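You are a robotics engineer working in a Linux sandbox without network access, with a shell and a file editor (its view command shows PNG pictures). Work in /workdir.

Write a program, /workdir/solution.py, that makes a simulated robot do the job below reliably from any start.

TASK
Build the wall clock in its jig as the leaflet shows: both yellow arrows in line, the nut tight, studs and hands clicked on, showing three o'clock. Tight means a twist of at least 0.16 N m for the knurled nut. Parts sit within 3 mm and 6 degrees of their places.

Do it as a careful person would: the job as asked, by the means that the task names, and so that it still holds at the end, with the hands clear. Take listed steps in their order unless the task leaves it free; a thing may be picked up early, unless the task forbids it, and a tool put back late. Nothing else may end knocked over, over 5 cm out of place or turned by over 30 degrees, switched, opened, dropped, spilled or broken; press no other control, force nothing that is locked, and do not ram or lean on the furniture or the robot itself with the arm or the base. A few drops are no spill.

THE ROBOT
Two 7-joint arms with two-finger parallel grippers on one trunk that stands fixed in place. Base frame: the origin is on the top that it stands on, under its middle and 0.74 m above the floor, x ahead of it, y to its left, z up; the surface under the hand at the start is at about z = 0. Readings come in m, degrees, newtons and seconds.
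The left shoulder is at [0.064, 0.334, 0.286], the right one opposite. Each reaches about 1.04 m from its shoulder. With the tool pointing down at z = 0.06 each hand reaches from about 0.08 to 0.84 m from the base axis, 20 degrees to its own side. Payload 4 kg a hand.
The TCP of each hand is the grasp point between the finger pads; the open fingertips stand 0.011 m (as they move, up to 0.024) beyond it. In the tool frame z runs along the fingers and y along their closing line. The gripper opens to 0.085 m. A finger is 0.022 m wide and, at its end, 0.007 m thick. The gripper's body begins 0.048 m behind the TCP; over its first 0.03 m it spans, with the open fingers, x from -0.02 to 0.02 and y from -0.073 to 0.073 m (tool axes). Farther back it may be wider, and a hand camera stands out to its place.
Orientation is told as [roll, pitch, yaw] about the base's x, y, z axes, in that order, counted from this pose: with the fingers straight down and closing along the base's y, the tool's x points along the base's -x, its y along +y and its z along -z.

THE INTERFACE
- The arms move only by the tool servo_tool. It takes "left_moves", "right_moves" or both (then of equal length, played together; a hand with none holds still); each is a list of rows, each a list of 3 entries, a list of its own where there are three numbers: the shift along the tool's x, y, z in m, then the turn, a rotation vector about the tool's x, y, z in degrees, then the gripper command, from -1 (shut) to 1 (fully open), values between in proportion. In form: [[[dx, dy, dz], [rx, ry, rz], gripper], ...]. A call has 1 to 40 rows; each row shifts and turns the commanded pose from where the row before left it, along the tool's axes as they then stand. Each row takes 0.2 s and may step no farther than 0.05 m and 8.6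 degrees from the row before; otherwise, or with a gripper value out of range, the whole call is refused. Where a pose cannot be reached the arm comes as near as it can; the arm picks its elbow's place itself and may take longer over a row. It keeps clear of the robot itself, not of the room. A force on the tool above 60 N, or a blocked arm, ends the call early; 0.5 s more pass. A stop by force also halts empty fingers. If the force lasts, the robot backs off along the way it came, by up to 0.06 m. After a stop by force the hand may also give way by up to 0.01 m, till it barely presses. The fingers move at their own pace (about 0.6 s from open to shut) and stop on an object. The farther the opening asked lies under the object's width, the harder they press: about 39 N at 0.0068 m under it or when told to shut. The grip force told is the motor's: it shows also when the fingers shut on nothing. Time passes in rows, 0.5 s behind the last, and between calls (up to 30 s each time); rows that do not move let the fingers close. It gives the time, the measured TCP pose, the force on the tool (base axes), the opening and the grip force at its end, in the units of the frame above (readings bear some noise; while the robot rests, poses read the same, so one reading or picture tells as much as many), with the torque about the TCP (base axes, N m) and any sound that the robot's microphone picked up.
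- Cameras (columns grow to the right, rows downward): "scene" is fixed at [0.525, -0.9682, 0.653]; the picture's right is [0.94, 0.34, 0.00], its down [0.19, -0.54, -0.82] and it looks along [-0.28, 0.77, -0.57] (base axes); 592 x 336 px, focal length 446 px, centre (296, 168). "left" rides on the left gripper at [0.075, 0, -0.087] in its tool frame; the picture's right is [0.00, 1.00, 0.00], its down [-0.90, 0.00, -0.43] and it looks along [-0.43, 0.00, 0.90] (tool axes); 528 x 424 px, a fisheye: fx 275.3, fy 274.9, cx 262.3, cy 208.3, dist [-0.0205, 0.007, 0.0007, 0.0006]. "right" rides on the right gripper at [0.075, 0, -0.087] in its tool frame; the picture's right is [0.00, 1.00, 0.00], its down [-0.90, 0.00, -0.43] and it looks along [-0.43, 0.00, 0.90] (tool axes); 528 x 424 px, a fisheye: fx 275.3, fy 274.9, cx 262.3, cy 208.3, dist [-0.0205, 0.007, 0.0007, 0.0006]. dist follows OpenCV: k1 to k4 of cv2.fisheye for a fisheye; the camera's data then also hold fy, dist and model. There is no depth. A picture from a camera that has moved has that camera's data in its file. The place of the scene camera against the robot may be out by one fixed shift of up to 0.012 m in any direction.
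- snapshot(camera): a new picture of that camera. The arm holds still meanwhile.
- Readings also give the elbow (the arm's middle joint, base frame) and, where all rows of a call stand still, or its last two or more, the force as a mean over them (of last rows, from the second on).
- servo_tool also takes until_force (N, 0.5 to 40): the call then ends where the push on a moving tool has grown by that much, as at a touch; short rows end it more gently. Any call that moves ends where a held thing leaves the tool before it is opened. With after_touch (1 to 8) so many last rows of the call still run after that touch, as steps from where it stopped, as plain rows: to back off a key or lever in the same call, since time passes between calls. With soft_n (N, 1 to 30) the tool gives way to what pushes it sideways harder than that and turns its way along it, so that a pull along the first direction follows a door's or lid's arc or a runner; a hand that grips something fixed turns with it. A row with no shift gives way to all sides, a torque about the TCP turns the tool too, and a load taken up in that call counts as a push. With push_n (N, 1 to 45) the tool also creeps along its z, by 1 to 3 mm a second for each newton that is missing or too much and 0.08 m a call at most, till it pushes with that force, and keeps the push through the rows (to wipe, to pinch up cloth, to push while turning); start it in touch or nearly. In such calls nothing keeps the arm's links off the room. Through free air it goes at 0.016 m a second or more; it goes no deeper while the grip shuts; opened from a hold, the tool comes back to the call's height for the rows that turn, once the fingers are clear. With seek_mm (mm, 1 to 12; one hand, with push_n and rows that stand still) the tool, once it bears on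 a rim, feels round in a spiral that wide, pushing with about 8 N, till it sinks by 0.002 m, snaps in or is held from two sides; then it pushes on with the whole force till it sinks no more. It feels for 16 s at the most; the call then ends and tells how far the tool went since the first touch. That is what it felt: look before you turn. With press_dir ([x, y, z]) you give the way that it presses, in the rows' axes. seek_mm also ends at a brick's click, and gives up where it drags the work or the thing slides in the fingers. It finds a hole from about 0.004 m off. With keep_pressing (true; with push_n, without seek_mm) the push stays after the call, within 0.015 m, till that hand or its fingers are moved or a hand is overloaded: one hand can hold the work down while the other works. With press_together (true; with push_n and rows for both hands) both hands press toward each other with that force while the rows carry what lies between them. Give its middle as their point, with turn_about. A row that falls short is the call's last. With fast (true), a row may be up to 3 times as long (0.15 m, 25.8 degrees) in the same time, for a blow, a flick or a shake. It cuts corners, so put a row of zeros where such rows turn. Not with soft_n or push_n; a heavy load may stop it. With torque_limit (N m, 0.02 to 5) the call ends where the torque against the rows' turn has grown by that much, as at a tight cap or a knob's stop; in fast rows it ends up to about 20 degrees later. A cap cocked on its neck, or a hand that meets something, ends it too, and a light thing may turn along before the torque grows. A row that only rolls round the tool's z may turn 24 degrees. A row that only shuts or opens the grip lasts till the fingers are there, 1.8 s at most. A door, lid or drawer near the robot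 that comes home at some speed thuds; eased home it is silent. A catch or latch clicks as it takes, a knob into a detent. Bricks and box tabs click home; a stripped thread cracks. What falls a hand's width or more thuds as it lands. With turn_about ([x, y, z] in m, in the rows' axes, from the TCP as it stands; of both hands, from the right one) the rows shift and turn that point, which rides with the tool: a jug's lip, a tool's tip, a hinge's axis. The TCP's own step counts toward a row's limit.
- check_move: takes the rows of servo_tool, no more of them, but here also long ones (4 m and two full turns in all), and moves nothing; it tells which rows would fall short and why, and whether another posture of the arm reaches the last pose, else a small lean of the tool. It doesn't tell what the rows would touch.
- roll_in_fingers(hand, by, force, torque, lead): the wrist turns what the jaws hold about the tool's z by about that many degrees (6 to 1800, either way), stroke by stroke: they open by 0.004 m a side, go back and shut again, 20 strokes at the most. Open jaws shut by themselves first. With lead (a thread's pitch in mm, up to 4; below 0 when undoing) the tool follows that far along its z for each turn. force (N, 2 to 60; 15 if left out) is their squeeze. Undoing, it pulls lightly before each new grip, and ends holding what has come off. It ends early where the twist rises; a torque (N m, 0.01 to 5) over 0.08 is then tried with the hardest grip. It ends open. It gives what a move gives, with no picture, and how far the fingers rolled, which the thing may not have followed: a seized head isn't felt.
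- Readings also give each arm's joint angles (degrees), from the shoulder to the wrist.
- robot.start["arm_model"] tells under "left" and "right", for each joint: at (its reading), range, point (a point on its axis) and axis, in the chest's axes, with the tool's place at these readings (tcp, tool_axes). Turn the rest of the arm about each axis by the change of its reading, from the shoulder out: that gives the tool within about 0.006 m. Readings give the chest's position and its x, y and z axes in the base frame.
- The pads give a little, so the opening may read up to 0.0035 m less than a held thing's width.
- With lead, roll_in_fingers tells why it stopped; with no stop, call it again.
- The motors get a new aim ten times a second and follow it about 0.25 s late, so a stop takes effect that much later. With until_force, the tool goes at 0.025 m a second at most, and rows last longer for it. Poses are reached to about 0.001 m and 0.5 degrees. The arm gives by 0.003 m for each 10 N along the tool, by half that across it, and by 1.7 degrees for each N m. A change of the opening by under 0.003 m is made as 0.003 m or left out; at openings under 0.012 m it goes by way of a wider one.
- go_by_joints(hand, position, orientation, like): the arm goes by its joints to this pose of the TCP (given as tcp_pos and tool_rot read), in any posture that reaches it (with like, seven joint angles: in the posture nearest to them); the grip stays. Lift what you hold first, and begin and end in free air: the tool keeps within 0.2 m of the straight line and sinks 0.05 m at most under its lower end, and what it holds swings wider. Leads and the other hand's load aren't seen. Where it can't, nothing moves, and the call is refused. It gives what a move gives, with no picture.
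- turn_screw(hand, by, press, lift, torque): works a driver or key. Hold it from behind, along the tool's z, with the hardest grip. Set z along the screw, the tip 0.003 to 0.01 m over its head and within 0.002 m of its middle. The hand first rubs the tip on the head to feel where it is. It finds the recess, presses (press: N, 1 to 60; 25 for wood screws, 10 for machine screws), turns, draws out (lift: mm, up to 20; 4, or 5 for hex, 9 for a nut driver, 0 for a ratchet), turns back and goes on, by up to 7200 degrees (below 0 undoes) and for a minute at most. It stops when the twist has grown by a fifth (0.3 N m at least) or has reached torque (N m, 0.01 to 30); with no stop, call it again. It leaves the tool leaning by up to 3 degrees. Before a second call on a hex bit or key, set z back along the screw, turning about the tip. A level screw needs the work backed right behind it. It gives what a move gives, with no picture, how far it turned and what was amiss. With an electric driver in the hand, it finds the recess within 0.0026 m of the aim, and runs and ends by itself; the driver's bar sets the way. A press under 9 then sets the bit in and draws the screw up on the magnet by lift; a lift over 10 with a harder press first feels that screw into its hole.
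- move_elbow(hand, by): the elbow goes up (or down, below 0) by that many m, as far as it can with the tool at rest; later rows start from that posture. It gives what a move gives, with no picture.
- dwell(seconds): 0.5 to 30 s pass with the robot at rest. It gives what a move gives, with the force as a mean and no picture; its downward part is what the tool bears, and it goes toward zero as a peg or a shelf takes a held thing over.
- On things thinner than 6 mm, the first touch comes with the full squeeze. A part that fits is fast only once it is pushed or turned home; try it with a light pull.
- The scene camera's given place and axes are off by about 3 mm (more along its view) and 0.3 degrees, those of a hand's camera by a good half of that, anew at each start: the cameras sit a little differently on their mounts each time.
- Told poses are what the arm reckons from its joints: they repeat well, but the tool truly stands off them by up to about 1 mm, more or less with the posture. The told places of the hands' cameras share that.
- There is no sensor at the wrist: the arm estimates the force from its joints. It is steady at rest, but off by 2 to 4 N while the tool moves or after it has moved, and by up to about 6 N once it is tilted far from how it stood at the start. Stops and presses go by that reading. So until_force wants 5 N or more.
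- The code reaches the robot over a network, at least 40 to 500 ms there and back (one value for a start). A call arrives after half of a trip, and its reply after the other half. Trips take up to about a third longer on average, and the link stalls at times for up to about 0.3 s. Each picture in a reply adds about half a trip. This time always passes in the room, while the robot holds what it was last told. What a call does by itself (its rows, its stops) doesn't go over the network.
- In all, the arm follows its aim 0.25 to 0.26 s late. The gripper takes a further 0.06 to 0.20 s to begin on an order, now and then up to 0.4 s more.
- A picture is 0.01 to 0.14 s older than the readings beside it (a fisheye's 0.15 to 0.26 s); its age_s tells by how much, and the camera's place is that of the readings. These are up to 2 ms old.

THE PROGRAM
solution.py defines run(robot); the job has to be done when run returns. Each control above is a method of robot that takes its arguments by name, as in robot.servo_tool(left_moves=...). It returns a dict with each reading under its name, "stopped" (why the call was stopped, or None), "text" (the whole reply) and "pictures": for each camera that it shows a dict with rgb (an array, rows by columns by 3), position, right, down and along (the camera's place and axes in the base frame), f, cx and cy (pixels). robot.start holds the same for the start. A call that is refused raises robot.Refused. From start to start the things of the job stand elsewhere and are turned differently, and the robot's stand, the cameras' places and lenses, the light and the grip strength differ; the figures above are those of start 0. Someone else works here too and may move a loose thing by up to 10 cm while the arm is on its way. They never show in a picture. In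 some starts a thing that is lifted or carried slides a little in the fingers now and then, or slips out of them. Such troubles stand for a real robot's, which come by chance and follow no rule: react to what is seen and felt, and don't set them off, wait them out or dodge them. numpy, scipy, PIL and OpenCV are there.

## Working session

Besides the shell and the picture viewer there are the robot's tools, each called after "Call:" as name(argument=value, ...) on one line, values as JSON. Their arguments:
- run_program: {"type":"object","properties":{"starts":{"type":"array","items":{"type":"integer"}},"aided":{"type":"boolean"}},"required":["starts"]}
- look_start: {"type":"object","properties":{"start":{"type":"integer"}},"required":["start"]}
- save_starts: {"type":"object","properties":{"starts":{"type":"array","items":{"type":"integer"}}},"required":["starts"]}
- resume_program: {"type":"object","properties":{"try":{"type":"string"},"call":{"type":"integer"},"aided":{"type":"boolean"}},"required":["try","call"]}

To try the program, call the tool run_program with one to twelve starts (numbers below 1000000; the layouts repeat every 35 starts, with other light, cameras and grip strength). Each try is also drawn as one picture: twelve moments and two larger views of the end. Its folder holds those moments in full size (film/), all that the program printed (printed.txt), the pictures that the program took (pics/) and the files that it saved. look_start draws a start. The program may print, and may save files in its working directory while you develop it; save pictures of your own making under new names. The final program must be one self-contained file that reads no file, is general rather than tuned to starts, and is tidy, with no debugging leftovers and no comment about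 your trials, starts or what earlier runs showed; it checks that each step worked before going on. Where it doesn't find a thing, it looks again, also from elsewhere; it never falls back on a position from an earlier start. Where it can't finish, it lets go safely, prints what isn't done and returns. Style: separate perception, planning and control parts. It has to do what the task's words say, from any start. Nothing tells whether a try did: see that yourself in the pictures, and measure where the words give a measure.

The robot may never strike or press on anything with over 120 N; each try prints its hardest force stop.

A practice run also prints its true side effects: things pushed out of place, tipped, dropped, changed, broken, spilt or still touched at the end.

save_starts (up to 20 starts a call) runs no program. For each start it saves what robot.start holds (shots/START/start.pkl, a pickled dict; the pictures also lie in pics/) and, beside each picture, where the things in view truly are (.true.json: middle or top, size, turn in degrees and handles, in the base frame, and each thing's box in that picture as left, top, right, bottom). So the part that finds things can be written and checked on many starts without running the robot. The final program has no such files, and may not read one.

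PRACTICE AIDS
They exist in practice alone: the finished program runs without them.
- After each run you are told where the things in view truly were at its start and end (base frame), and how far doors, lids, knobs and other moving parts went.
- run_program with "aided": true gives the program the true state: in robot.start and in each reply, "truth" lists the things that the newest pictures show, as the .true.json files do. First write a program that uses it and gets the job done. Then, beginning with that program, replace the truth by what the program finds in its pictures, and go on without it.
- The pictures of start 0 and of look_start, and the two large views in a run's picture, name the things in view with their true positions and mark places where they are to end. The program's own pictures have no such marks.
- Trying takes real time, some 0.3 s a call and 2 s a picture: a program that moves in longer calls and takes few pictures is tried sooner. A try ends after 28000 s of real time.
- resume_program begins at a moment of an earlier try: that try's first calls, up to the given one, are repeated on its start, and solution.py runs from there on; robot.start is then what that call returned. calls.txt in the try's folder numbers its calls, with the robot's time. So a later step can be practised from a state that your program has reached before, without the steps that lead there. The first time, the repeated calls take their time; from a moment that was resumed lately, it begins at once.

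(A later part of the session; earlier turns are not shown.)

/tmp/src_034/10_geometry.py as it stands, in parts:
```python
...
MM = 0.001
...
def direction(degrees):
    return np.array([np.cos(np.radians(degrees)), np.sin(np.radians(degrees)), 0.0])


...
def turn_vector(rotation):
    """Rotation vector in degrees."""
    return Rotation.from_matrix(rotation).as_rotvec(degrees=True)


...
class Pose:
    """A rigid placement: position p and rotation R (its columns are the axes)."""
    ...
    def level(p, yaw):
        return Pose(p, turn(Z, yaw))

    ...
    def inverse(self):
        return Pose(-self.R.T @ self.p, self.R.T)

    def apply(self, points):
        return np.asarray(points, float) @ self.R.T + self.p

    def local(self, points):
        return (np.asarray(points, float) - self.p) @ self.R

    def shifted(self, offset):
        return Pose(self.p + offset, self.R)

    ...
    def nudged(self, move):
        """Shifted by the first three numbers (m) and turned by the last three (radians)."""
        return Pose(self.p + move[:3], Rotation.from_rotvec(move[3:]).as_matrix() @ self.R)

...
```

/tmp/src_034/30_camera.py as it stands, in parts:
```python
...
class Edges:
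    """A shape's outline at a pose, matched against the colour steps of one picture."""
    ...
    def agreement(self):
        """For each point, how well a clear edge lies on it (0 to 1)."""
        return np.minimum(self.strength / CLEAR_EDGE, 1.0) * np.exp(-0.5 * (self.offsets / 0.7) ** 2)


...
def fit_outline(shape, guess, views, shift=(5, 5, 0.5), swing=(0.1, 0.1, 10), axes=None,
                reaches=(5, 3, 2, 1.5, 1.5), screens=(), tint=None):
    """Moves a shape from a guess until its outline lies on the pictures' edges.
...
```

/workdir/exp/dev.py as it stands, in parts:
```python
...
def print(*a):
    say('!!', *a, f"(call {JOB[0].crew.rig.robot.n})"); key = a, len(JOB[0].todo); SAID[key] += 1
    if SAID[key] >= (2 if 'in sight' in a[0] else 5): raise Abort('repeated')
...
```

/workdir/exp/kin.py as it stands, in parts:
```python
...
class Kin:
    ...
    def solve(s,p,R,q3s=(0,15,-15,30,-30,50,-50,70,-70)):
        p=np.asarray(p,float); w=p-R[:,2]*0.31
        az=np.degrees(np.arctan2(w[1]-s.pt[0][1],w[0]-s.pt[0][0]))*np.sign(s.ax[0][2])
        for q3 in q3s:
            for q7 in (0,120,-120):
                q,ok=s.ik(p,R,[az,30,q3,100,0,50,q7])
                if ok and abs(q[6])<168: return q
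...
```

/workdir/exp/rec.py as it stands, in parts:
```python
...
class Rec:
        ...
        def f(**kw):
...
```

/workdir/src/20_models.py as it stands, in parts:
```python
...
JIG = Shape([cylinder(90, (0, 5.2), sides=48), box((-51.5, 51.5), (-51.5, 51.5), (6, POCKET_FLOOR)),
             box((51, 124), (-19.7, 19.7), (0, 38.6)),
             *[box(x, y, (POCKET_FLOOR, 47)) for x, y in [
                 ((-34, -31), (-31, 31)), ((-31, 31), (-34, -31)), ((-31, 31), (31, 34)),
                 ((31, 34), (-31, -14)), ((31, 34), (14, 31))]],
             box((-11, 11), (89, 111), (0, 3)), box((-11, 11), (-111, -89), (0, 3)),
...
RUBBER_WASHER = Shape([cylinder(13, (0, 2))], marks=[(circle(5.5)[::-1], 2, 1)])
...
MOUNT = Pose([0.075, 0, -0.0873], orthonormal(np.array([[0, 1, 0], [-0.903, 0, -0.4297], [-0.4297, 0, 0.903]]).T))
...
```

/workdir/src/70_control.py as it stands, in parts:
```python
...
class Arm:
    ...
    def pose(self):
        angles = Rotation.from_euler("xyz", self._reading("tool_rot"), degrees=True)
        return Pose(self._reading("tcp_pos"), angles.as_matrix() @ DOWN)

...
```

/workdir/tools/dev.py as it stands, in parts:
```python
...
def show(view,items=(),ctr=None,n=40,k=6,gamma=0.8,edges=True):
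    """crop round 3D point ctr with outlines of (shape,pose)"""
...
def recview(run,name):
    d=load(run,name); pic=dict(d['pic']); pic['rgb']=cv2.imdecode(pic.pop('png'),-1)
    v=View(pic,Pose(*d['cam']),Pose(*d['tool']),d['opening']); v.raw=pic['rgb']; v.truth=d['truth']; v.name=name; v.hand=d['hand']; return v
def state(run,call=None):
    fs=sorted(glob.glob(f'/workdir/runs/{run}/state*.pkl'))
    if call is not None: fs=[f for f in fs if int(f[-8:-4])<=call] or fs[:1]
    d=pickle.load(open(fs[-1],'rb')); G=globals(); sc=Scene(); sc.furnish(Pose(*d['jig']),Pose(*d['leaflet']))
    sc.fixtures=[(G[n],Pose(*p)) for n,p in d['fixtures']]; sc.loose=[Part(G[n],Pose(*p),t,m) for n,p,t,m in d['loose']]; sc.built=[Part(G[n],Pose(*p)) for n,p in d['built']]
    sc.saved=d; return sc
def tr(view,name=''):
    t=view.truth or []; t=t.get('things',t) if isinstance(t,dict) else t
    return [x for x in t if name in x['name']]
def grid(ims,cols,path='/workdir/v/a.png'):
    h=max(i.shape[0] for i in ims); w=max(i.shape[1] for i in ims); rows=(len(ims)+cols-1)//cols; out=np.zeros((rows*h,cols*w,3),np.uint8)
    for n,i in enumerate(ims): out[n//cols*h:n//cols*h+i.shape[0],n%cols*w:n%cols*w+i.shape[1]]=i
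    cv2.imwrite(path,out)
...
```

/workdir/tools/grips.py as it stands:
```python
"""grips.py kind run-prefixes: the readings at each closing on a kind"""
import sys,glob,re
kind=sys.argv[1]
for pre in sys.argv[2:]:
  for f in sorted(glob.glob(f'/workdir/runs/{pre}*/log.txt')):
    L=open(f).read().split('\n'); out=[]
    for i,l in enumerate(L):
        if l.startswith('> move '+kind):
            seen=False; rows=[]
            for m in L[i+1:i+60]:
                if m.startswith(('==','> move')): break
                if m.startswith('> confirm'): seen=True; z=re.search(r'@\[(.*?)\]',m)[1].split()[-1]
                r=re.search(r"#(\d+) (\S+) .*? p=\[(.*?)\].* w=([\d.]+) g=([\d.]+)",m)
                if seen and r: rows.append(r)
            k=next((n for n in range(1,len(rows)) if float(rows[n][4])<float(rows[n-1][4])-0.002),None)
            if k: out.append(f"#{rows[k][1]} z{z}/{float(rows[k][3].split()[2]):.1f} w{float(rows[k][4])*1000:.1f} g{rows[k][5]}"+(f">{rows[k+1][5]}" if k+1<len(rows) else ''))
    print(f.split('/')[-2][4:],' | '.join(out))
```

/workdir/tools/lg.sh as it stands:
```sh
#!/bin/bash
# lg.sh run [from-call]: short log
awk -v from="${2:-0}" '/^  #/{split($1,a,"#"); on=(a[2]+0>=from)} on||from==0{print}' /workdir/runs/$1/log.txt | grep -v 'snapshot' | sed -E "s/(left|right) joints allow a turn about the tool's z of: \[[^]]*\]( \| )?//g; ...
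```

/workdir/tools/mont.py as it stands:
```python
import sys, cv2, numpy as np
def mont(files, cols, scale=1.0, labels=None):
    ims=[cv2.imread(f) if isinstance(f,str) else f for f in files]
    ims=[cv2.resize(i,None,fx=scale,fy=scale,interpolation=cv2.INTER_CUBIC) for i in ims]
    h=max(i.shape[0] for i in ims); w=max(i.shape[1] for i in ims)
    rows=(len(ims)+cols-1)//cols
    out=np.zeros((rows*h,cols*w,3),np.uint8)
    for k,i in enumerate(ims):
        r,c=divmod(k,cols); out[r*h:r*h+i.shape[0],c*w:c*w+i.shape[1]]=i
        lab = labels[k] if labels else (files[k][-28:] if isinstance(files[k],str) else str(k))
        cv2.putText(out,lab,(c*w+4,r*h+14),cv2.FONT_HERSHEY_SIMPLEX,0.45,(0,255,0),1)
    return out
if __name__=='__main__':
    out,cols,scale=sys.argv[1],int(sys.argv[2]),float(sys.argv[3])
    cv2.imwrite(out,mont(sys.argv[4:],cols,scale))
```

```bash
cd /workdir; python3 tools/grips.py steel 035 034 | cut -c1-150; tools/lg.sh 035_start200 228 200 | grep -v -E 'dwell|^> (stock|move)' | head -24;  tools/lg.sh 035_start200 288 200 | head -10
```

```text
start188 #278 z17.9/37.8 w22.4 g18.1>17.7
start189 #506 z18.1/38.3 w22.4 g18.5>18.4
start190 #390 z18.1/38.8 w22.9 g17.6>17.2
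start191 #378 z18.3/38.0 w22.4 g19.4>18.9
start194 
start197 #374 z18.9/39.1 w22.8 g17.6>17.4
start199 
start200 
start202 
start203 #372 z17.9/38.4 w22.7 g18.1>18.9
start204 #378 z18.2/37.9 w22.8 g15.8>16.2
start205 #270 z18./37.6 w22.9 g18.1>17.1
start141 #304 z17.7/38.1 w21.2 g17.8>17.0
start142 #358 z18.8/38.7 w22.6 g18.5>19.3
start146 #538 z18.1/37.6 w22.8 g17.3>17.3
start148 #354 z18./38.2 w22.8 g18.9>18.2
start152 #301 z18.8/37.6 w22.7 g18.2>18.4
start157 #345 z18.2/38.9 w21.1 g17.6>17.5
start158 #310 z18.9/38.9 w22.8 g4.0>4.1
start160 #288 z18.5/38.9 w22.8 g17.5>17.4
start161 #309 z17.8/38.3 w22.9 g19.3>19.1
start163 #324 z18.5/38.8 w22.0 g17.2>17.5
start166 #284 z19./39.1 w21.1 g18.0>17.6
start171 
 #230 {} t=524.7 l n=1 p=[ 422.7 -291.3 106.2] r=[0.0, 0.0, 67.8] F=[1.4, 0.9, 1.0] w=0.0381 g=0.1 
 #231 {} t=526.9 l n=7 p=[ 360.4 -304. 83.4] r=[0.2, -0.2, 104.5] F=[3.2, 2.0, -0.8] w=0.0381 g=0.1 
> confirm v0233 True rubber washer@[ -94.1 -142.9 18.1] tilt 0 yaw 53.1 tr 0.79 cpu 0.1
 #234 {} t=529.6 l n=1 p=[ 360.1 -299.6 82.9] r=[0.1, 0.3, 104.9] F=[3.2, 2.8, -0.9] w=0.0381 g=0.1 
 #235 {'until_force': 8.0} t=533.5 l n=15 p=[ 359.9 -300. 38. ] r=[0.1, 0.2, 104.9] F=[1.6, -0.3, -0.3] w=0.0381 g=0.1 
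 #236 {} t=534.6 l n=1 p=[ 356.9 -300.9 38.4] r=[0.2, 0.0, 104.6] F=[-1.7, -1.3, 0.2] w=0.0243 g=3.1 
 #237 {} t=535.7 l n=2 p=[ 360.2 -299.8 86.3] r=[-0.1, 0.1, 104.7] F=[4.3, 3.3, 0.4] w=0.024 g=2.1 stopped in row 2 (left hand): the held thing left the tool; the commanded pose is now the measured on
 TEXT stopped in row 2 (left hand): the held thing left the tool; the commanded pose is now the measured one
!! Setback: the left arm didn't get through: stopped in row 2 (left hand): the held thing left the tool; the commanded pose is now the measured one. (call 237)
 #238 {'until_force': 15.0} t=537.7 l n=4 p=[ 360.1 -299.9 116.8] r=[-0.1, 0.1, 104.7] F=[2.4, 2.5, 0.6] w=0.024 g=3.1 
 #239 {} t=540.3 l n=7 p=[ 215.4 -241.8 59.4] r=[0.1, 0.2, 129.9] F=[2.0, 0.8, -1.4] w=0.024 g=2.4 
 #240 {} t=541.2 l n=1 p=[ 215.8 -241.8 60.1] r=[0.2, 0.1, 129.9] F=[2.0, 0.9, -1.6] w=0.024 g=2.7 
 #241 {'until_force': 10.0} t=543.3 l n=6 p=[ 215.6 -241.7 34.1] r=[0.2, 0.1, 129.9] F=[2.2, 1.3, 0.5] w=0.024 g=2.4 
 #242 {'until_force': 5.0} t=547.1 l n=14 p=[ 215.7 -242.4 24.2] r=[0.1, 0.1, 129.9] F=[-0.7, 0.2, 1.1] w=0.024 g=2.2 STOP14
 #243 {} t=548.3 l n=1 p=[ 215.7 -242.4 24.1] r=[0.1, 0.1, 129.9] F=[-0.4, -0.1, 0.3] w=0.0381 g=0.1 
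 #244 {} t=549.7 l n=3 p=[ 215.9 -241.7 68.7] r=[0.1, 0.1, 129.9] F=[0.8, 0.9, -0.3] w=0.0381 g=0.1 
== rubber washer t=550 call 244
 #245 {} t=552.2 l n=8 p=[ 278.5 -213.5 93.3] r=[-0.1, -0.1, 84.8] F=[2.6, 1.8, -1.3] w=0.0381 g=0.0 
 #248 {} t=555.3 l n=4 p=[ 158.1 -202.5 93.2] r=[-0.2, -0.1, 84.8] F=[2.9, 2.1, 1.2] w=0.0381 g=0.1 
 #251 {} t=560.0 l n=1 p=[ 158.6 -202.7 93.1] r=[-0.1, -0.1, 84.8] F=[3.1, 1.9, 1.0] w=0.0381 g=0.0 
 #252 {} t=561.9 l n=5 p=[ 223. -243.5 69.2] r=[-0.1, -0.2, 83.5] F=[0.6, 3.6, 0.3] w=0.0381 g=0.1 
> confirm v0254 True rubber washer@[-151.3 -5.4 0. ] tilt 0 yaw 44.7 tr 0.80 cpu 0.1
 #255 {} t=564.5 l n=1 p=[ 222.6 -243.3 69.3] r=[-0.1, -0.1, 83.5] F=[0.5, 3.4, 0.3] w=0.0381 g=0.0 
 #256 {'until_force': 8.0} t=568.3 l n=15 p=[ 222.3 -243.4 25. ] r=[-0.1, -0.2, 83.5] F=[1.2, 2.4, 1.8] w=0.0381 g=0.0 
> confirm v0288 True rubber washer@[-148.8 -13.2 0. ] tilt 0 yaw 42.2 tr 0.65 cpu 0.1
 #289 {} t=618.2 l n=1 p=[ 230.3 -247.9 69.6] r=[-0.2, 0.3, 45.9] F=[1.1, 1.2, 0.0] w=0.0384 g=0.0 
 #290 {'until_force': 8.0} t=622.0 l n=15 p=[ 230.3 -247.3 25.7] r=[-0.1, 0.2, 45.4] F=[-0.3, 2.0, 0.4] w=0.0384 g=0.0 
 #291 {'until_force': 6.0} t=623.9 l n=6 p=[ 230.8 -247.5 22.8] r=[-0.1, 0.2, 45.4] F=[-0.6, 2.8, 3.9] w=0.0387 g=0.3 
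 #292 {} t=625.3 l n=1 p=[ 230.5 -248. 23.9] r=[0.0, 0.1, 45.4] F=[-0.1, 3.0, 6.4] w=0.024 g=2.2 
 #293 {} t=626.4 l n=2 p=[ 230. -247.3 71. ] r=[0.1, 0.1, 45.3] F=[2.2, 2.1, -0.3] w=0.0231 g=0.0 
 #294 {} t=628.6 l n=7 p=[ 323.5 -131.6 130.9] r=[-0.1, 0.2, 64.3] F=[2.0, 1.0, 0.2] w=0.0231 g=0.0 
!! Setback: the rubber washer slipped out of the fingers. (call 294)
 #295 {'until_force': 15.0} t=630.6 l n=4 p=[ 323.8 -131.7 160.4] r=[0.0, 0.1, 64.3] F=[1.5, 1.9, -1.0] w=0.0231 g=0.1 
 #296 {} t=631.8 l n=1 p=[ 323.9 -131.9 160.7] r=[0.0, 0.1, 64.2] F=[1.5, 2.0, -1.0] w=0.0 g=22.8 
```

```bash
cd /workdir && cat tools/see.py; ls runs/035_start200 | tr '\n' ' ' | cut -c1-1500
```

```text
"""see.py RUN u,v,z half-size view... : crops round a jig-frame place; with the believed outlines of the checkpoint's fixtures"""
exec(open('/workdir/tools/dev.py').read())
import os
def jig_of(r):
    fs=glob.glob(f'/workdir/runs/{r}/state*.pkl')
    if fs: return state(r).jig
    L=int(r.split('start')[1])%35
    return Pose.level([.238,.18,0],0) if L in(9,11,21) else Pose.level([.289,-.0937,0],45) if L in(2,3,12,14,24,33) else Pose.level([.324,-.1287,0],45)
if __name__=='__main__':
    ims=[]
    for spec in sys.argv[1:]:
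        r,pl,n,names=spec.split(':'); r=r if '_' in r else os.environ.get('R','032')+'_start'+r; J=jig_of(r); c=J.apply(np.array(pl.split(','),float)*MM); n=int(n)
        for nm in names.split(','):
            v=recview(r,'v%04d'%int(nm)); ims.append(label(show(v,[(JIG,J)] if os.environ.get('J') else [],c,n,300/(2*n),gamma=0.7),f'{r[-3:]} {nm}'))
            t=[x for x in tr(v) if apart(np.array(x['centre']),c)<0.03]
            print(r,nm,[(x['name'][:5],np.round(J.local(np.array(x['centre']))*1000,1).tolist(),x['tilt'],round(wrap(x['yaw']-J.yaw))) for x in t])
    grid(ims,4)
calls.txt film film.png log.txt pics printed.txt solution.py state0156.pkl state0161.pkl state0167.pkl state0172.pkl state0178.pkl state0183.pkl state0189.pkl state0218.pkl state0223.pkl state0229.pkl state0244.pkl state0250.pkl state0261.pkl state0267.pkl state0278.pkl state0284.pkl state0296.pkl state0311.pkl state0322.pkl state0328.pkl state0340.pkl state0355.pkl state0366.pkl state0372.pkl state0377.pkl state0383.pkl v0003.pkl v0007.pkl v0010.pkl v0013.pkl v0018.pkl v0021.pkl v0024.pkl v0027.pkl v0030.pkl v0033.pkl v0036.pkl v0039.pkl v0042.pkl v0045.pkl v0048.pkl v0051.pkl v0054.pkl v0057.pkl v0060.pkl v0063.pkl v0066.pkl v0069.pkl v0072.pkl v0075.pkl v0078.pkl v0082.pkl v0085.pkl v0089.pkl v0092.pkl v0095.pkl v0098.pkl v0101.pkl v0104.pkl v0108.pkl v0112.pkl v0115.pkl v0118.pkl v0121.pkl v0124.pkl v0127.pkl v0130.pkl v0133.pkl v0136.pkl v0139.pkl v0142.pkl v0147.pkl v0150.pkl v0153.pkl v0156.pkl v0160.pkl v0164.pkl v0167.pkl v0171.pkl v0175.pkl v0178.pkl v0182.pkl v0186.pkl v0189.pkl v0193.pkl v0200.pkl v0212.pkl v0215.pkl v0218.pkl v0222.pkl v0226.pkl v0229.pkl v0233.pkl v0247.pkl v0250.pkl v0254.pkl v0264.pkl v0267.pkl v0271.pkl v0281.pkl v0284.pkl v0288.pkl v0299.pkl v0302.pkl v0305.pkl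 v0308.pkl v0311.pkl v0315.pkl v0325.pkl v0328.pkl v0332.pkl v0343.pkl v0346.pkl v0349.pkl v0352.pkl v0355.pkl v0359.pkl v0369.pkl v0372.pkl v0376.pkl v0380.pkl v0383.pkl v0387.pkl v0396.pkl 
```

```bash
cd /workdir && ls runs | cut -c1-3 | uniq | tr '\n' ' '; python3 tools/grips.py rubber 02 030 031 | grep -v -E '^\S+ $' | grep -E 'z-?[0-9]\.' | cut -c1-200; cat > /tmp/t2.py <<'EOF'
exec(open('/workdir/tools/dev.py').read())
ims=[]
for r,n,est in (('035_start202','v0233',(-99.3,-145.4,18.1)),('035_start200','v0233',(-94.1,-142.9,18.1)),('035_start200','v0288',(-148.8,-13.2,0)),('035_start200','v0299',(-148.8,-13.2,0))):
    sc=state(r,int(n[1:])); v=recview(r,n); P=Pose(sc.jig.apply(np.array(est)*MM)); t=tr(v,'rubber')
    print(r,n,np.round(P.p*1000,1),[(np.round(np.array(x['centre'])*1000,1),x['tilt']) for x in t])
    ims.append(show(v,[(RUBBER_WASHER,P,redness)],P.p,45,4))
v=recview('035_start202','v0256'); ims.append(show(v,[],v.tool.apply([0,0,0.02]),45,4)); print([(np.round(v.tool.local(np.array(x['centre']))*1000,1),x['tilt']) for x in tr(v,'rubber')])
v=recview('035_start203','v0287'); ims.append(show(v,[],v.tool.apply([0,0,0.02]),45,4)); print([(np.round(v.tool.local(np.array(x['centre']))*1000,1),x['tilt']) for x in tr(v,'rubber')])
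grid(ims,3)
EOF
python3 /tmp/t2.py
```

```text
003 004 005 006 007 008 009 010 011 012 013 014 015 016 017 018 019 020 021 022 023 024 025 026 027 028 029 030 031 032 033 034 035 035_start202 v0233 [ 356.3 -299.4   17.9] [(array([ 356., -302.,   19.]), 0)]
035_start200 v0233 [ 360.3 -300.    18. ] [(array([ 356., -302.,   19.]), 0)]
035_start200 v0288 [ 229.8 -247.2   -0. ] [(array([ 225., -244.,    1.]), 0)]
035_start200 v0299 [ 229.8 -247.2   -0. ] [(array([ 229., -247.,    1.]), 0)]
[(array([-0.6, -0.5, 17.5]), 6)]
[(array([ 0.2, -0.3, 18.3]), 4)]
```

View /workdir/v/a.png

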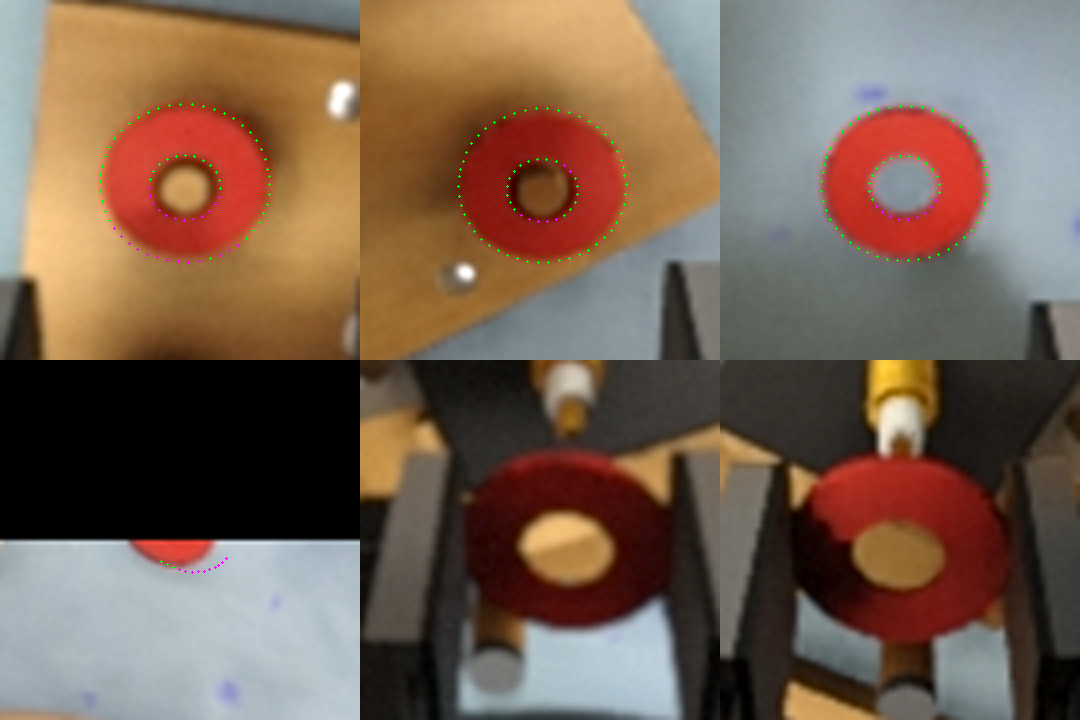

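```bash
cd /workdir && grep -n -A42 '^def fit_mount' src/*.py | cut -d- -f2- | cut -c1-170; cat > /tmp/t2.py <<'EOF'
exec(open('/workdir/tools/dev.py').read())
for r in sorted(glob.glob('/workdir/runs/03[45]_*')):
    r=r.split('/')[-1]; sc=state(r,0); L=int(r.split('start')[1])%35
    J=Pose.level([.238,.18,0],0) if L in(9,11,21) else Pose.level([.289,-.0937,0],45) if L in(2,3,12,14,24,33) else Pose.level([.324,-.1287,0],45)
    s=f'{r[-3:]} jig {np.round((sc.jig.p-J.p)*1000,1)} {sc.jig.yaw-J.yaw:.1f}'
    for h,m in zip(('left','right'),sc.saved['mounts']):
        d=MOUNT.inverse()@Pose(*m); s+=f' | {h[0]} {np.round(d.p*1000,1)} {np.round(turn_vector(d.R),2)}'
    print(s)
EOF
python3 /tmp/t2.py
```

```text
src/30_camera.py:154:def fit_mount(views, shape, pose):
155-    """The camera's true place on the hand, from pictures of a fixture at several turns of the wrist."""
156-    mount = views[0].tool.inverse() @ views[0].camera
157-    spread = np.r_[[2 * MM] * 3, np.radians([0.2] * 3), 0.02, 0.02, 0.01 * MM, 1e-5, 1e-5, 0.1]
158-    drift = np.zeros(12)
159-    for reach in (6, 4, 3, 2, 1.5, 1.5, 1.5):
160-        normal = np.diag(spread ** -2)
161-        pull = -normal @ drift
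162-        for view in views:
163-            edges = Edges(view, shape, pose, reach)
164-            rows = np.c_[-edges.rows(view.camera.p) @ np.kron(np.eye(2), view.tool.R), edges.rows(pose.p)]
165-            weights = edges.weights(0.6 * reach) * 0.3
166-            normal += rows.T @ (rows * weights[:, None])
167-            pull += rows.T @ (weights * edges.offsets)
168-        move = np.linalg.solve(normal, pull)
169-        drift += move
170-        mount, pose = mount.nudged(move[:6]), pose.nudged(move[6:])
171-        for view in views:
172-            view.camera = view.tool @ mount
173-    return mount, pose
141 jig [-0.3 -0.3  0. ] -0.1 | l [ 0.9 -1.9  3.9] [-0.   -0.14 -0.01] | r [ 0.4 -0.2  0.1] [ 0.04 -0.1   0.04]
142 jig [-0.9  0.1 -0. ] 0.0 | l [-1.5 -0.2  2. ] [-0.04  0.1   0.07] | r [1.3 0.1 1.9] [ 0.07 -0.03  0.04]
146 jig [-0.2  0.4 -0.1] -0.3 | l [-0.2 -0.5  0.9] [-0.1  -0.11  0.09] | r [ 1.9 -0.5 -0.3] [ 0.02 -0.04  0.04]
148 jig [-0.3  0.2 -0. ] -0.1 | l [0.3 0.6 0.5] [-0.05 -0.03  0.03] | r [-0.3 -0.5  4.5] [ 0.14 -0.07  0.03]
152 jig [-0.1  0.7 -0.1] 0.4 | l [ 0.5  0.1 -4. ] [-0.23 -0.06 -0.19] | r [0.6 1.1 1. ] [-0.09  0.23 -0.03]
157 jig [-0.2 -0.4 -0.1] 0.1 | l [-1.   0.9 -4.6] [-0.   -0.02 -0.02] | r [ 0.2  1.  -3.9] [ 0.04 -0.02 -0.08]
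158 jig [-0.4  0.2 -0. ] -0.1 | l [0.9 0.3 1.4] [0.   0.01 0.05] | r [-0.4 -0.3 -0.9] [-0.   -0.14  0.01]
160 jig [-0.4 -0.2 -0. ] -0.0 | l [-1.2 -0.  -1.3] [ 0.09  0.04 -0.03] | r [-1.   0.4 -0.3] [ 0.02 -0.09 -0.08]
161 jig [-0.1  0.  -0.1] 0.0 | l [ 1.4 -0.4 -5.7] [-0.11  0.16  0.03] | r [ 0.2  1.  -2.9] [-0.   -0.   -0.01]
163 jig [-0.1 -0.3 -0.1] 0.1 | l [-1.1  0.5 -1.4] [0.02 0.09 0.  ] | r [0.7 1.3 2.2] [ 0.02 -0.07 -0.02]
166 jig [-0.2 -0.2 -0.1] -0.1 | l [-0.3  0.5 -0.6] [-0.23 -0.08  0.02] | r [ 0.6  0.2 -0.6] [0.19 0.07 0.05]
171 jig [-0.2 -0.  -0. ] -0.1 | l [ 0.1 -0.9  0.9] [-0.09  0.04  0.03] | r [ 0.6  0.2 -1.4] [ 0.01 -0.07  0.02]
188 jig [-0.1 -0.3  0. ] -0.0 | l [ 0.9 -2.2  1.8] [-0.04  0.02  0.01] | r [ 0.6 -0.9 -0.8] [ 0.14 -0.06 -0.01]
189 jig [-0.7  0.3 -0.1] 0.1 | l [ 0.  -0.9 -1.3] [0.03 0.12 0.02] | r [-0.4 -2.   0.3] [ 0.05  0.04 -0.1 ]
190 jig [-0.6  0.2 -0.1] 0.1 | l [ 0.9  0.9 -1.7] [-0.04  0.01 -0.09] | r [-0.1 -0.5 -0.8] [ 0.04 -0.13 -0.13]
191 jig [ 0.6  0.3 -0.1] 0.2 | l [ 1.1  1.  -3.6] [-0.04  0.11 -0.08] | r [-1.3  0.7 -1.8] [ 0.09  0.03 -0.12]
194 jig [-0.1 -0.2  0. ] -0.1 | l [-0.7 -2.1  1.8] [-0.09 -0.08  0.06] | r [ 0.3  0.9 -1.5] [-0.2  -0.23 -0.05]
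197 jig [-0.6 -0.2  0. ] -0.0 | l [ 0.3 -2.1  2.2] [ 0.09 -0.02  0.09] | r [-0.4 -0.3 -2.6] [ 0.11 -0.02  0.02]
199 jig [-1.4  1.6 -0.1] 0.0 | l [ 0.1 -0.2 -2. ] [-0.05 -0.02 -0.04] | r [ 0.4 -0.9  0.3] [-0.04 -0.04 -0.01]
200 jig [ 1.5 -3.8 -0.1] 0.1 | l [-0.7  0.6 -1.8] [-0.1   0.01 -0.05] | r [-1.1 -1.1 -0.4] [-0.02  0.14 -0.05]
202 jig [-1.2  2.2 -0.1] 0.3 | l [ 0.9 -0.1 -2. ] [-0.18  0.05  0.07] | r [ 0.8 -0.6 -1.9] [ 0.08 -0.01 -0.06]
203 jig [-0.2 -0.2 -0. ] 0.1 | l [1.3 0.9 1.5] [-0.05  0.2  -0.08] | r [ 2.2 -0.1 -0.2] [ 0.06  0.04 -0.11]
204 jig [-0.1 -0.2 -0.1] -0.0 | l [-0.9 -0.9 -0.3] [-0.14  0.12 -0.02] | r [-0.2  0.9 -2.3] [-0.08 -0.05 -0.06]
205 jig [-0.2 -0.2 -0. ] -0.1 | l [1.9 0.5 0.9] [-0.07 -0.02  0.02] | r [-0.5 -1.5 -2. ] [ 0.15 -0.22 -0.05]
```

```bash
cd /workdir && tools/lg.sh 035_start200 0 170 | head -22; cat > /tmp/t2.py <<'EOF'
exec(open('/workdir/tools/dev.py').read())
ims=[]
for r in ('035_start200','035_start202','035_start199','035_start203'):
    sc=state(r,0); L=int(r.split('start')[1])%35
    J=Pose.level([.289,-.0937,0],45) if L in(2,3,12,14,24,33) else Pose.level([.324,-.1287,0],45)
    names=[f[-9:-4] for f in sorted(glob.glob(f'/workdir/runs/{r}/v0*.pkl'))][:9]
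    for n in names:
        v=recview(r,n); f=fit_outline(JIG,J,[v],(6,6,0.01),(0.01,0.01,2),reaches=(8,6,4,3,2,1.5,1.5)); 
        print(r[-3:],n,v.hand,np.round(v.tool.p*1000),round(v.tool.yaw),'jig alone',np.round((f.pose.p-J.p)*1000,1),round(f.pose.yaw-J.yaw,2),'score %.2f'%f.score, np.round((v.tool.inverse()@v.camera).p*1000,1))
EOF
python3 /tmp/t2.py
```

```text
 #1 {} t=2.1 l n=7 p=[250. 0.4 400.1] r=[-0.2, -0.2, -0.1] F=[3.7, 1.6, -1.4] w=0.0852 g=0.0 
 #2 dwell {'seconds': 0.5} t=3.3 
 #4 go_by_joints {} t=9.2 r n=0 p=[ 246. -329. 626.9] r=[-17.9, -23.5, 38.8] F=[-0.3, -2.1, -2.0] w=0.0852 g=0.1 
 #5 go_by_joints {} t=11.9 l n=0 p=[ 324.8 -134.1 134.4] r=[0.0, 0.2, 9.8] F=[1.2, 0.8, -0.5] w=0.0852 g=0.1 
 #6 dwell {'seconds': 0.5} t=13.2 
 #8 go_by_joints {} t=20.0 l n=0 p=[ 325.2 -133.9 134.7] r=[0.2, -0.2, 119.9] F=[2.1, 1.1, -0.6] w=0.0852 g=0.0 
 #9 dwell {'seconds': 0.5} t=21.2 
 #11 go_by_joints {} t=28.1 l n=0 p=[ 325.6 -133.9 134.5] r=[-0.1, 0.0, -130.1] F=[3.6, 2.3, -0.1] w=0.0852 g=0.0 
 #12 dwell {'seconds': 0.5} t=29.3 
 #14 go_by_joints {} t=32.4 l n=0 p=[441.4 106.3 445.1] r=[13.5, -5.4, -101.5] F=[3.1, -0.1, -2.5] w=0.0852 g=0.2 
 #15 go_by_joints {} t=34.8 l n=0 p=[246.1 329. 626.2] r=[27.9, -9.0, -73.4] F=[1.7, 2.6, -1.3] w=0.0852 g=0.1 
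 #16 go_by_joints {} t=39.2 r n=0 p=[ 325.1 -134.5 134.6] r=[0.1, -0.1, 106.1] F=[1.7, -0.4, -1.0] w=0.0852 g=0.1 
 #17 dwell {'seconds': 0.5} t=40.5 
 #19 go_by_joints {} t=47.4 r n=0 p=[ 325.3 -134.3 135.2] r=[-0.1, 0.1, -143.7] F=[-0.7, 0.4, -0.7] w=0.0852 g=0.1 
 #20 dwell {'seconds': 0.5} t=48.6 
 #22 go_by_joints {} t=55.5 r n=0 p=[ 325.4 -134.2 134.7] r=[0.1, -0.1, -33.9] F=[0.3, 0.6, -1.4] w=0.0852 g=0.1 
 #23 dwell {'seconds': 0.5} t=56.7 
 #25 {} t=59.9 r n=8 p=[ 335.8 -271.6 244. ] r=[0.0, 0.0, -79.2] F=[-1.2, -0.9, -1.8] w=0.0852 g=0.1 
 #26 dwell {'seconds': 0.5} t=61.1 
 #28 {} t=71.5 r n=14 p=[242.8 27.2 243.8] r=[-0.2, 0.2, 11.1] F=[0.0, -0.9, -1.1] w=0.0852 g=0.0 
 #29 dwell {'seconds': 0.5} t=72.8 
 #31 {} t=75.2 r n=3 p=[242.1 9.8 219.6] r=[-0.1, 0.2, 11.0] F=[-0.6, 0.6, -1.4] w=0.0852 g=0.1 
200 v0003 left [251.   0. 400.] 180 jig alone [ 1.2 -5.7 -0. ] 0.18 score 0.67 [ 74.4  -0.1 -86.4]
200 v0007 left [ 325. -134.  135.] -170 jig alone [ 1.9 -4.  -0. ] -0.23 score 0.44 [ 74.4  -0.1 -86.4]
200 v0010 left [ 325. -134.  135.] -60 jig alone [ 3.1  3.3 -0. ] -0.23 score 0.46 [ 74.4  -0.1 -86.4]
200 v0013 left [ 326. -134.  135.] 50 jig alone [-4.3  1.5 -0. ] -0.02 score 0.47 [ 74.4  -0.1 -86.4]
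200 v0018 right [ 325. -134.  135.] -74 jig alone [ 0.7 -1.6  0. ] 0.23 score 0.75 [ 75.3  -0.1 -87.2]
200 v0021 right [ 325. -134.  135.] 36 jig alone [ 2.1  0.5 -0. ] 0.22 score 0.72 [ 75.3  -0.1 -87.2]
200 v0024 right [ 325. -134.  135.] 146 jig alone [-0.6  1.2 -0. ] 0.26 score 0.79 [ 75.3  -0.1 -87.2]
200 v0027 right [ 336. -271.  244.] 101 jig alone [-0.8  2.5 -0. ] 0.28 score 0.73 [ 76.2  -1.1 -87.1]
200 v0030 right [243.  27. 244.] -169 jig alone [-1.1 -0.6 -0. ] 0.23 score 0.75 [ 76.2  -1.1 -87.1]
202 v0004 left [250.   0. 400.] 180 jig alone [-3.   3.7 -0. ] 0.35 score 0.59 [ 74.9   0.8 -85.8]
202 v0008 left [ 321. -124.  135.] -170 jig alone [-1.8  1.8 -0. ] 0.44 score 0.44 [ 74.9   0.8 -85.8]
202 v0011 left [ 321. -124.  134.] -60 jig alone [-2.  -2.3 -0. ] 0.09 score 0.39 [ 74.9   0.8 -85.8]
202 v0014 left [ 321. -125.  134.] 50 jig alone [ 1.9 -1.1 -0. ] 0.25 score 0.44 [ 74.9   0.8 -85.8]
202 v0019 right [ 321. -125.  135.] -72 jig alone [ 0.2  3.8 -0. ] 0.23 score 0.60 [ 74.9  -0.2 -87.3]
202 v0022 right [ 320. -125.  135.] 38 jig alone [-2.1  0.1 -0. ] 0.17 score 0.63 [ 74.9  -0.2 -87.3]
202 v0025 right [ 320. -125.  135.] 148 jig alone [ 2.  -0.6 -0. ] 0.28 score 0.66 [ 74.9  -0.2 -87.3]
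202 v0028 right [ 332. -265.  244.] 103 jig alone [0.7 0.2 0. ] 0.21 score 0.78 [ 76.4   0.8 -88.8]
202 v0031 right [240.  34. 244.] 148 jig alone [ 0.7  1.2 -0. ] 0.24 score 0.73 [ 76.4   0.8 -88.8]
199 v0004 left [250.  -0. 400.] 180 jig alone [-3.5  2.7 -0. ] 0.22 score 0.68 [ 76.1   0.4 -86.3]
199 v0008 left [286. -91. 135.] -172 jig alone [-3.4  2.  -0. ] 0.23 score 0.52 [ 76.1   0.4 -86.3]
199 v0011 left [286. -90. 134.] -62 jig alone [-1.6 -2.8 -0. ] -0.11 score 0.48 [ 76.1   0.4 -86.3]
199 v0014 left [285. -91. 134.] 48 jig alone [ 2.4  0.4 -0. ] 0.11 score 0.49 [ 76.1   0.4 -86.3]
199 v0019 right [285. -91. 135.] -63 jig alone [-0.2  2.1  0. ] 0.08 score 0.71 [ 74.8   0.  -87.1]
199 v0022 right [286. -91. 135.] 46 jig alone [-0.4  0.3  0. ] 0.05 score 0.68 [ 74.8   0.  -87.1]
199 v0025 right [286. -91. 134.] 156 jig alone [1.  0.6 0. ] -0.02 score 0.72 [ 74.8   0.  -87.1]
199 v0028 right [ 296. -202.  244.] 156 jig alone [ 0.5  1.3 -0. ] -0.01 score 0.77 [ 75.6   0.4 -86.6]
199 v0031 right [117.   7. 244.] -159 jig alone [-0.1  1.6 -0. ] 0.04 score 0.70 [ 75.6   0.4 -86.6]
203 v0005 left [250.   1. 400.] -150 jig alone [ 1.3 -3.2 -0. ] 0.37 score 0.73 [ 74.8  -0.7 -86.3]
203 v0009 left [ 325. -132.  135.] -170 jig alone [-1.  -3.1 -0. ] 0.4 score 0.81 [ 74.8  -0.7 -86.3]
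203 v0012 left [ 325. -132.  135.] -60 jig alone [2.9 0.1 0. ] 0.37 score 0.77 [ 74.8  -0.7 -86.3]
203 v0015 left [ 326. -132.  135.] 50 jig alone [-1.3  2.6 -0. ] 0.36 score 0.76 [ 74.8  -0.7 -86.3]
203 v0020 right [ 325. -133.  135.] -74 jig alone [1.8 1.  0. ] 0.05 score 0.78 [ 75.2  -0.1 -87.3]
203 v0023 right [ 325. -132.  135.] 36 jig alone [-2.2  1.4 -0. ] -0.08 score 0.76 [ 75.2  -0.1 -87.3]
203 v0026 right [ 325. -131.  135.] 146 jig alone [-1.3 -2.2  0. ] -0.03 score 0.78 [ 75.2  -0.1 -87.3]
203 v0029 right [ 334. -267.  244.] 101 jig alone [-0.7 -0.1 -0. ] 0.09 score 0.79 [ 75.1   2.2 -87.4]
203 v0032 right [242.  32. 244.] 146 jig alone [ 0.  -0.2 -0. ] 0.06 score 0.74 [ 75.1   2.2 -87.4]
```

```bash
cd /workdir && sed -n 75,153p src/30_camera.py
```

```text
    def __init__(self, view, shape, pose, reach, screens=(), tint=None):
        points, tangents = shape.outline(pose, view.camera.p)
        seen = view.shows(points, screens) if len(points) else np.zeros(0, bool)
        self.view, self.points, tangents = view, points[seen], tangents[seen]
        if not seen.any():
            self.offsets = self.strength = np.zeros(0)
            self.gradient = np.zeros((0, 3))
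            return
        self.pixels = view.project(self.points)
        motion = np.stack([view.project(self.points + axis * 1e-5) - self.pixels for axis in (X, Y, Z)], -1) / 1e-5
        along = unit(np.einsum("ijk,ik->ij", motion, tangents))
        self.normals = along[:, ::-1] * [-1.0, 1.0]
        self.gradient = np.einsum("ijk,ij->ik", motion, self.normals)
        self._search(along, reach, tint)

    def _search(self, along, reach, tint):
        steps = np.arange(-reach - 1.5, reach + 1.51, 0.5)
        spots = self.pixels[:, None] + steps[:, None] * self.normals[:, None]
        profile = sum(self.view.sample(spots + side * along[:, None]) for side in (-0.7, 0.7)) / 2
        mean = profile.mean(1, keepdims=True)
        step = (profile[:, :-4] - profile[:, 4:]) / (np.linalg.norm(mean, axis=-1, keepdims=True) + 0.12)
        shade = (step * unit(mean)).sum(-1)
        hue = np.linalg.norm(step - shade[..., None] * unit(mean), axis=-1)
        strength = np.hypot(shade, 3.0 * hue)
        if tint is not None:
            tinge = tint(np.log(profile + 0.05))
            strength *= np.clip((tinge[:, :-4] - tinge[:, 4:]) / (0.15 * strength + 1e-6), 0.0, 1.0)
        before, here, after = strength[:, :-2], strength[:, 1:-1], strength[:, 2:]
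        places = steps[3:-3]
        level = np.linalg.norm(profile[:, 1:-5] + profile[:, 5:-1], axis=-1) / 2 + 0.12
        merit = here / level * np.exp(-(places / reach) ** 2) * ((here >= before) & (here > after))
        pick = np.arange(len(merit)), merit.argmax(1)
        bend = np.minimum(before[pick] - 2 * here[pick] + after[pick], -1e-9)
        self.offsets = places[pick[1]] + 0.25 * np.clip((before[pick] - after[pick]) / bend, -1, 1)
        self.strength = here[pick] * (merit[pick] > 0)

    def weights(self, tolerance):
        return np.minimum(self.strength / CLEAR_EDGE, 1.0) ** 2 / (1.0 + (self.offsets / tolerance) ** 2) ** 2

    def rows(self, centre):
        """How the offsets change with a shift of the shape and a turn about the centre."""
        return np.c_[self.gradient, np.cross(self.points - centre, self.gradient)]

    def agreement(self):
        """For each point, how well a clear edge lies on it (0 to 1)."""
        return np.minimum(self.strength / CLEAR_EDGE, 1.0) * np.exp(-0.5 * (self.offsets / 0.7) ** 2)


class Fit:
    """A fitted pose, the share of its outline that the pictures bear out, and the length seen (mm)."""

    def __init__(self, pose, score, length=0.0):
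        self.pose, self.score, self.length = pose, score, length


def fit_outline(shape, guess, views, shift=(5, 5, 0.5), swing=(0.1, 0.1, 10), axes=None,
                reaches=(5, 3, 2, 1.5, 1.5), screens=(), tint=None):
    """Moves a shape from a guess until its outline lies on the pictures' edges.

    shift (mm) and swing (degrees) tell how far the guess may be off along and about the axes.
    """
    axes = np.eye(3) if axes is None else axes
    prior = np.zeros((6, 6))
    prior[:3, :3] = axes @ np.diag((np.array(shift, float) * MM) ** -2) @ axes.T
    prior[3:, 3:] = axes @ np.diag(np.radians(swing) ** -2) @ axes.T
    pose = guess
    for reach in reaches:
        drift = np.r_[pose.p - guess.p, np.radians(turn_vector(pose.R @ guess.R.T))]
        normal, pull = prior.copy(), -prior @ drift
        for view in views:
            edges = Edges(view, shape, pose, reach, screens, tint)
            rows, weights = edges.rows(pose.p), edges.weights(0.6 * reach)
            normal += rows.T @ (rows * weights[:, None])
            pull += rows.T @ (weights * edges.offsets)
        pose = pose.nudged(np.linalg.solve(normal, pull))
    agreement = np.concatenate([Edges(view, shape, pose, 1.5, screens, tint).agreement() for view in views])
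    return Fit(pose, float(agreement.mean()) if len(agreement) else 0.0, len(agreement) * shape.spacing)
```

```bash
cd /workdir && cat > /tmp/t2.py <<'EOF'
exec(open('/workdir/tools/dev.py').read())
def fm(views, shape, pose, reaches, mount0):
    mount=mount0
    for v in views: v.camera=v.tool@mount
    spread = np.r_[[2 * MM] * 3, np.radians([0.2] * 3), 0.02, 0.02, 0.01 * MM, 1e-5, 1e-5, 0.1]
    drift = np.zeros(12)
    for reach in reaches:
        normal = np.diag(spread ** -2); pull = -normal @ drift
        for view in views:
            edges = Edges(view, shape, pose, reach)
            rows = np.c_[-edges.rows(view.camera.p) @ np.kron(np.eye(2), view.tool.R), edges.rows(pose.p)]
            weights = edges.weights(0.6 * reach) * 0.3
            normal += rows.T @ (rows * weights[:, None]); pull += rows.T @ (weights * edges.offsets)
        move = np.linalg.solve(normal, pull); drift += move
        mount, pose = mount.nudged(move[:6]), pose.nudged(move[6:])
        for view in views: view.camera = view.tool @ mount
    return mount,pose,np.concatenate([Edges(v,shape,pose,1.5).agreement() for v in views]).mean()
rs=sorted(glob.glob('/workdir/runs/035_*'))+sorted(glob.glob('/workdir/runs/034_*'))[:4]
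for r in rs[int(sys.argv[1])::2]:
    r=r.split('/')[-1]; L=int(r.split('start')[1])%35
    J=Pose.level([.238,.18,0],0) if L in(9,11,21) else Pose.level([.289,-.0937,0],45) if L in(2,3,12,14,24,33) else Pose.level([.324,-.1287,0],45)
    vs=[recview(r,f[-9:-4]) for f in sorted(glob.glob(f'/workdir/runs/{r}/v0*.pkl'))[:9]]
    vs=[v for v in vs if abs(v.tool.p[2]-0.135)<0.004][:6]
    for views in (vs[:3],vs[3:]):
        m0=views[0].tool.inverse()@views[0].camera; rough=Pose.level([*views[0].tool.p[:2],0],J.yaw); s=f'{r[-3:]} {views[0].hand[0]} rough {np.round((rough.p-J.p)[:2]*1000)}'
        for reaches in ((6,4,3,2,1.5,1.5,1.5),(16,16,12,12,9,9,6,6,4,4,3,3,2,2,1.5,1.5)):
            m,p,sc=fm(views,JIG,rough,reaches,m0); s+=f' | {np.round((p.p-J.p)[:2]*1000,1)} {sc:.2f} m {np.round((m.p-m0.p)*1000,1)}'
        ok=[fm(views,JIG,J.shifted(direction(a)*0.010),reaches,m0)[2] for a in (0,120,240)]
        print(s,np.round(ok,2),flush=True)
EOF
export OMP_NUM_THREADS=1; (python3 /tmp/t2.py 0 > /tmp/a.txt 2>&1 & python3 /tmp/t2.py 1 > /tmp/b.txt 2>&1; wait); sort /tmp/a.txt /tmp/b.txt
```

```text
141 l rough [ 1. -2.] | [-0.2 -0.1] 0.75 m [-0.2  1.3  3.6] | [-0.2 -0.1] 0.76 m [-0.1  1.3  3.6] [0.76 0.76 0.76]
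141 r rough [ 1. -2.] | [-0.4 -0.4] 0.78 m [-0.2 -0.   0.4] | [-0.4 -0.4] 0.78 m [-0.2 -0.   0.4] [0.78 0.78 0.78]
142 l rough [-2.  0.] | [-0.4  0.3] 0.76 m [-1.  -0.8  1. ] | [-0.4  0.3] 0.76 m [-1.  -0.8  1. ] [0.76 0.75 0.76]
142 r rough [-1.  1.] | [-1.4 -0.2] 0.77 m [-1.   0.5  1.7] | [-1.4 -0.2] 0.77 m [-1.   0.5  1.6] [0.77 0.77 0.77]
146 l rough [-2.  3.] | [-0.4  1.1] 0.76 m [-0.4 -0.5  0. ] | [-0.4  1.1] 0.76 m [-0.4 -0.5  0. ] [0.76 0.76 0.76]
146 r rough [-2.  2.] | [-0.  -0.4] 0.78 m [0.7 1.7 0.1] | [-0.  -0.4] 0.78 m [0.7 1.7 0.1] [0.78 0.78 0.78]
148 l rough [-2. -2.] | [-0.5 -0.2] 0.76 m [-0.8  1.  -0.7] | [-0.5 -0.2] 0.76 m [-0.8  1.  -0.7] [0.76 0.76 0.76]
148 r rough [-1. -1.] | [-0.1  0.6] 0.79 m [-1.7 -0.4  4.3] | [-0.1  0.6] 0.79 m [-1.7 -0.5  4.3] [0.79 0.79 0.79]
188 l rough [ 1. -1.] | [ 0.2 -0.4] 0.75 m [1.2 0.1 1.8] | [ 0.2 -0.4] 0.75 m [1.2 0.1 1.8] [0.75 0.75 0.75]
188 r rough [ 2. -1.] | [-0.4 -0.3] 0.75 m [1.6 0.6 0. ] | [-0.4 -0.3] 0.75 m [1.6 0.6 0.1] [0.75 0.75 0.75]
189 l rough [ 0. -2.] | [-1.   0.4] 0.73 m [ 2.   0.  -1.7] | [-1.   0.4] 0.73 m [ 2.1  0.  -1.6] [0.73 0.73 0.73]
189 r rough [ 1. -2.] | [-0.4  0.2] 0.78 m [ 1.3 -0.4  1.3] | [-0.4  0.2] 0.78 m [ 1.3 -0.4  1.3] [0.78 0.78 0.78]
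190 l rough [-0. -1.] | [-0.2 -0.2] 0.77 m [-0.6  0.9 -2.7] | [-0.2 -0.2] 0.77 m [-0.6  0.9 -2.7] [0.77 0.77 0.77]
190 r rough [-1. -1.] | [-0.9  0.6] 0.79 m [ 1.  -0.2 -0.4] | [-0.9  0.6] 0.79 m [ 1.  -0.2 -0.4] [0.79 0.79 0.79]
191 l rough [1. 1.] | [0.9 0. ] 0.78 m [ 0.5  0.2 -4.9] | [0.9 0. ] 0.78 m [ 0.5  0.2 -4.9] [0.78 0.78 0.78]
191 r rough [1. 1.] | [0.3 0.5] 0.77 m [ 0.3 -1.2 -1.9] | [0.3 0.5] 0.77 m [ 0.3 -1.2 -1.9] [0.77 0.77 0.77]
194 l rough [ 0. -1.] | [-0.1 -0.4] 0.78 m [ 0.1 -0.6  1.2] | [-0.1 -0.4] 0.78 m [ 0.1 -0.6  1.2] [0.78 0.78 0.78]
194 r rough [ 0. -1.] | [-0.1  0. ] 0.75 m [-0.1  0.2 -1.7] | [-0.1  0. ] 0.75 m [-0.1  0.2 -1.7] [0.75 0.75 0.75]
197 l rough [ 2. -2.] | [-0.4 -0.2] 0.78 m [ 1.4 -0.2  1.9] | [-0.4 -0.2] 0.78 m [ 1.5 -0.2  1.9] [0.78 0.78 0.78]
197 r rough [ 2. -2.] | [-0.8 -0.1] 0.76 m [ 1.3 -0.2 -1.9] | [-0.8 -0.1] 0.76 m [ 1.3 -0.2 -2. ] [0.76 0.76 0.76]
199 l rough [-3.  2.] | [-2.4  1.4] 0.42 m [-0.6 -0.8 -2.8] | [-0.7  0.4] 0.76 m [-2.2 -2.3 -2.8] [0.76 0.76 0.76]
199 r rough [-4.  3.] | [0.2 1.1] 0.72 m [0.8 0.3 0.4] | [0.2 1.1] 0.72 m [0.8 0.3 0.5] [0.72 0.72 0.72]
200 l rough [ 1. -5.] | [ 1.3 -4.6] 0.36 m [ 1.4 -0.2 -2.6] | [-0.1 -0.2] 0.76 m [ 1.9  4.2 -2.9] [0.76 0.76 0.76]
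200 r rough [ 1. -6.] | [ 1.4 -2.5] 0.42 m [ 0.8 -0.9  0. ] | [ 0.6 -0. ] 0.75 m [-1.7 -0.7 -0.2] [0.75 0.75 0.75]
202 l rough [-3.  4.] | [-2.3  2.6] 0.36 m [ 1.1  0.5 -3.4] | [-0.4 -0.1] 0.72 m [-0.4 -2.3 -3.6] [0.71 0.71 0.72]
202 r rough [-3.  4.] | [-0.1  2. ] 0.49 m [ 1.4  1.  -1.5] | [0.4 1.2] 0.75 m [ 2.8  0.6 -1.5] [0.75 0.75 0.76]
203 l rough [ 1. -3.] | [-0.1 -0.3] 0.75 m [-1.3  1.6 -0.1] | [-0.1 -0.1] 0.78 m [-1.3  2.4 -0. ] [0.78 0.78 0.78]
203 r rough [ 1. -4.] | [-0.4 -1.4] 0.46 m [-0.7  0.9 -0.1] | [-0.4 -0.1] 0.77 m [-0.1  2.5 -0.2] [0.77 0.78 0.77]
204 l rough [2. 2.] | [0.4 0.2] 0.73 m [ 1.3 -1.4 -0.9] | [0.4 0.2] 0.73 m [ 1.3 -1.4 -0.9] [0.73 0.73 0.73]
204 r rough [1. 1.] | [-0.5 -0.7] 0.78 m [ 0.1  0.1 -2.3] | [-0.5 -0.7] 0.78 m [ 0.1  0.1 -2.3] [0.78 0.78 0.78]
205 l rough [-2. -3.] | [-0.4 -0.4] 0.78 m [-0.8  1.3 -0.7] | [-0.4 -0.4] 0.78 m [-0.8  1.3 -0.7] [0.78 0.78 0.78]
205 r rough [-2. -3.] | [-0. -0.] 0.74 m [ 2.2 -0.5 -1.1] | [0. 0.] 0.74 m [ 2.4 -0.5 -1. ] [0.74 0.74 0.74]
```

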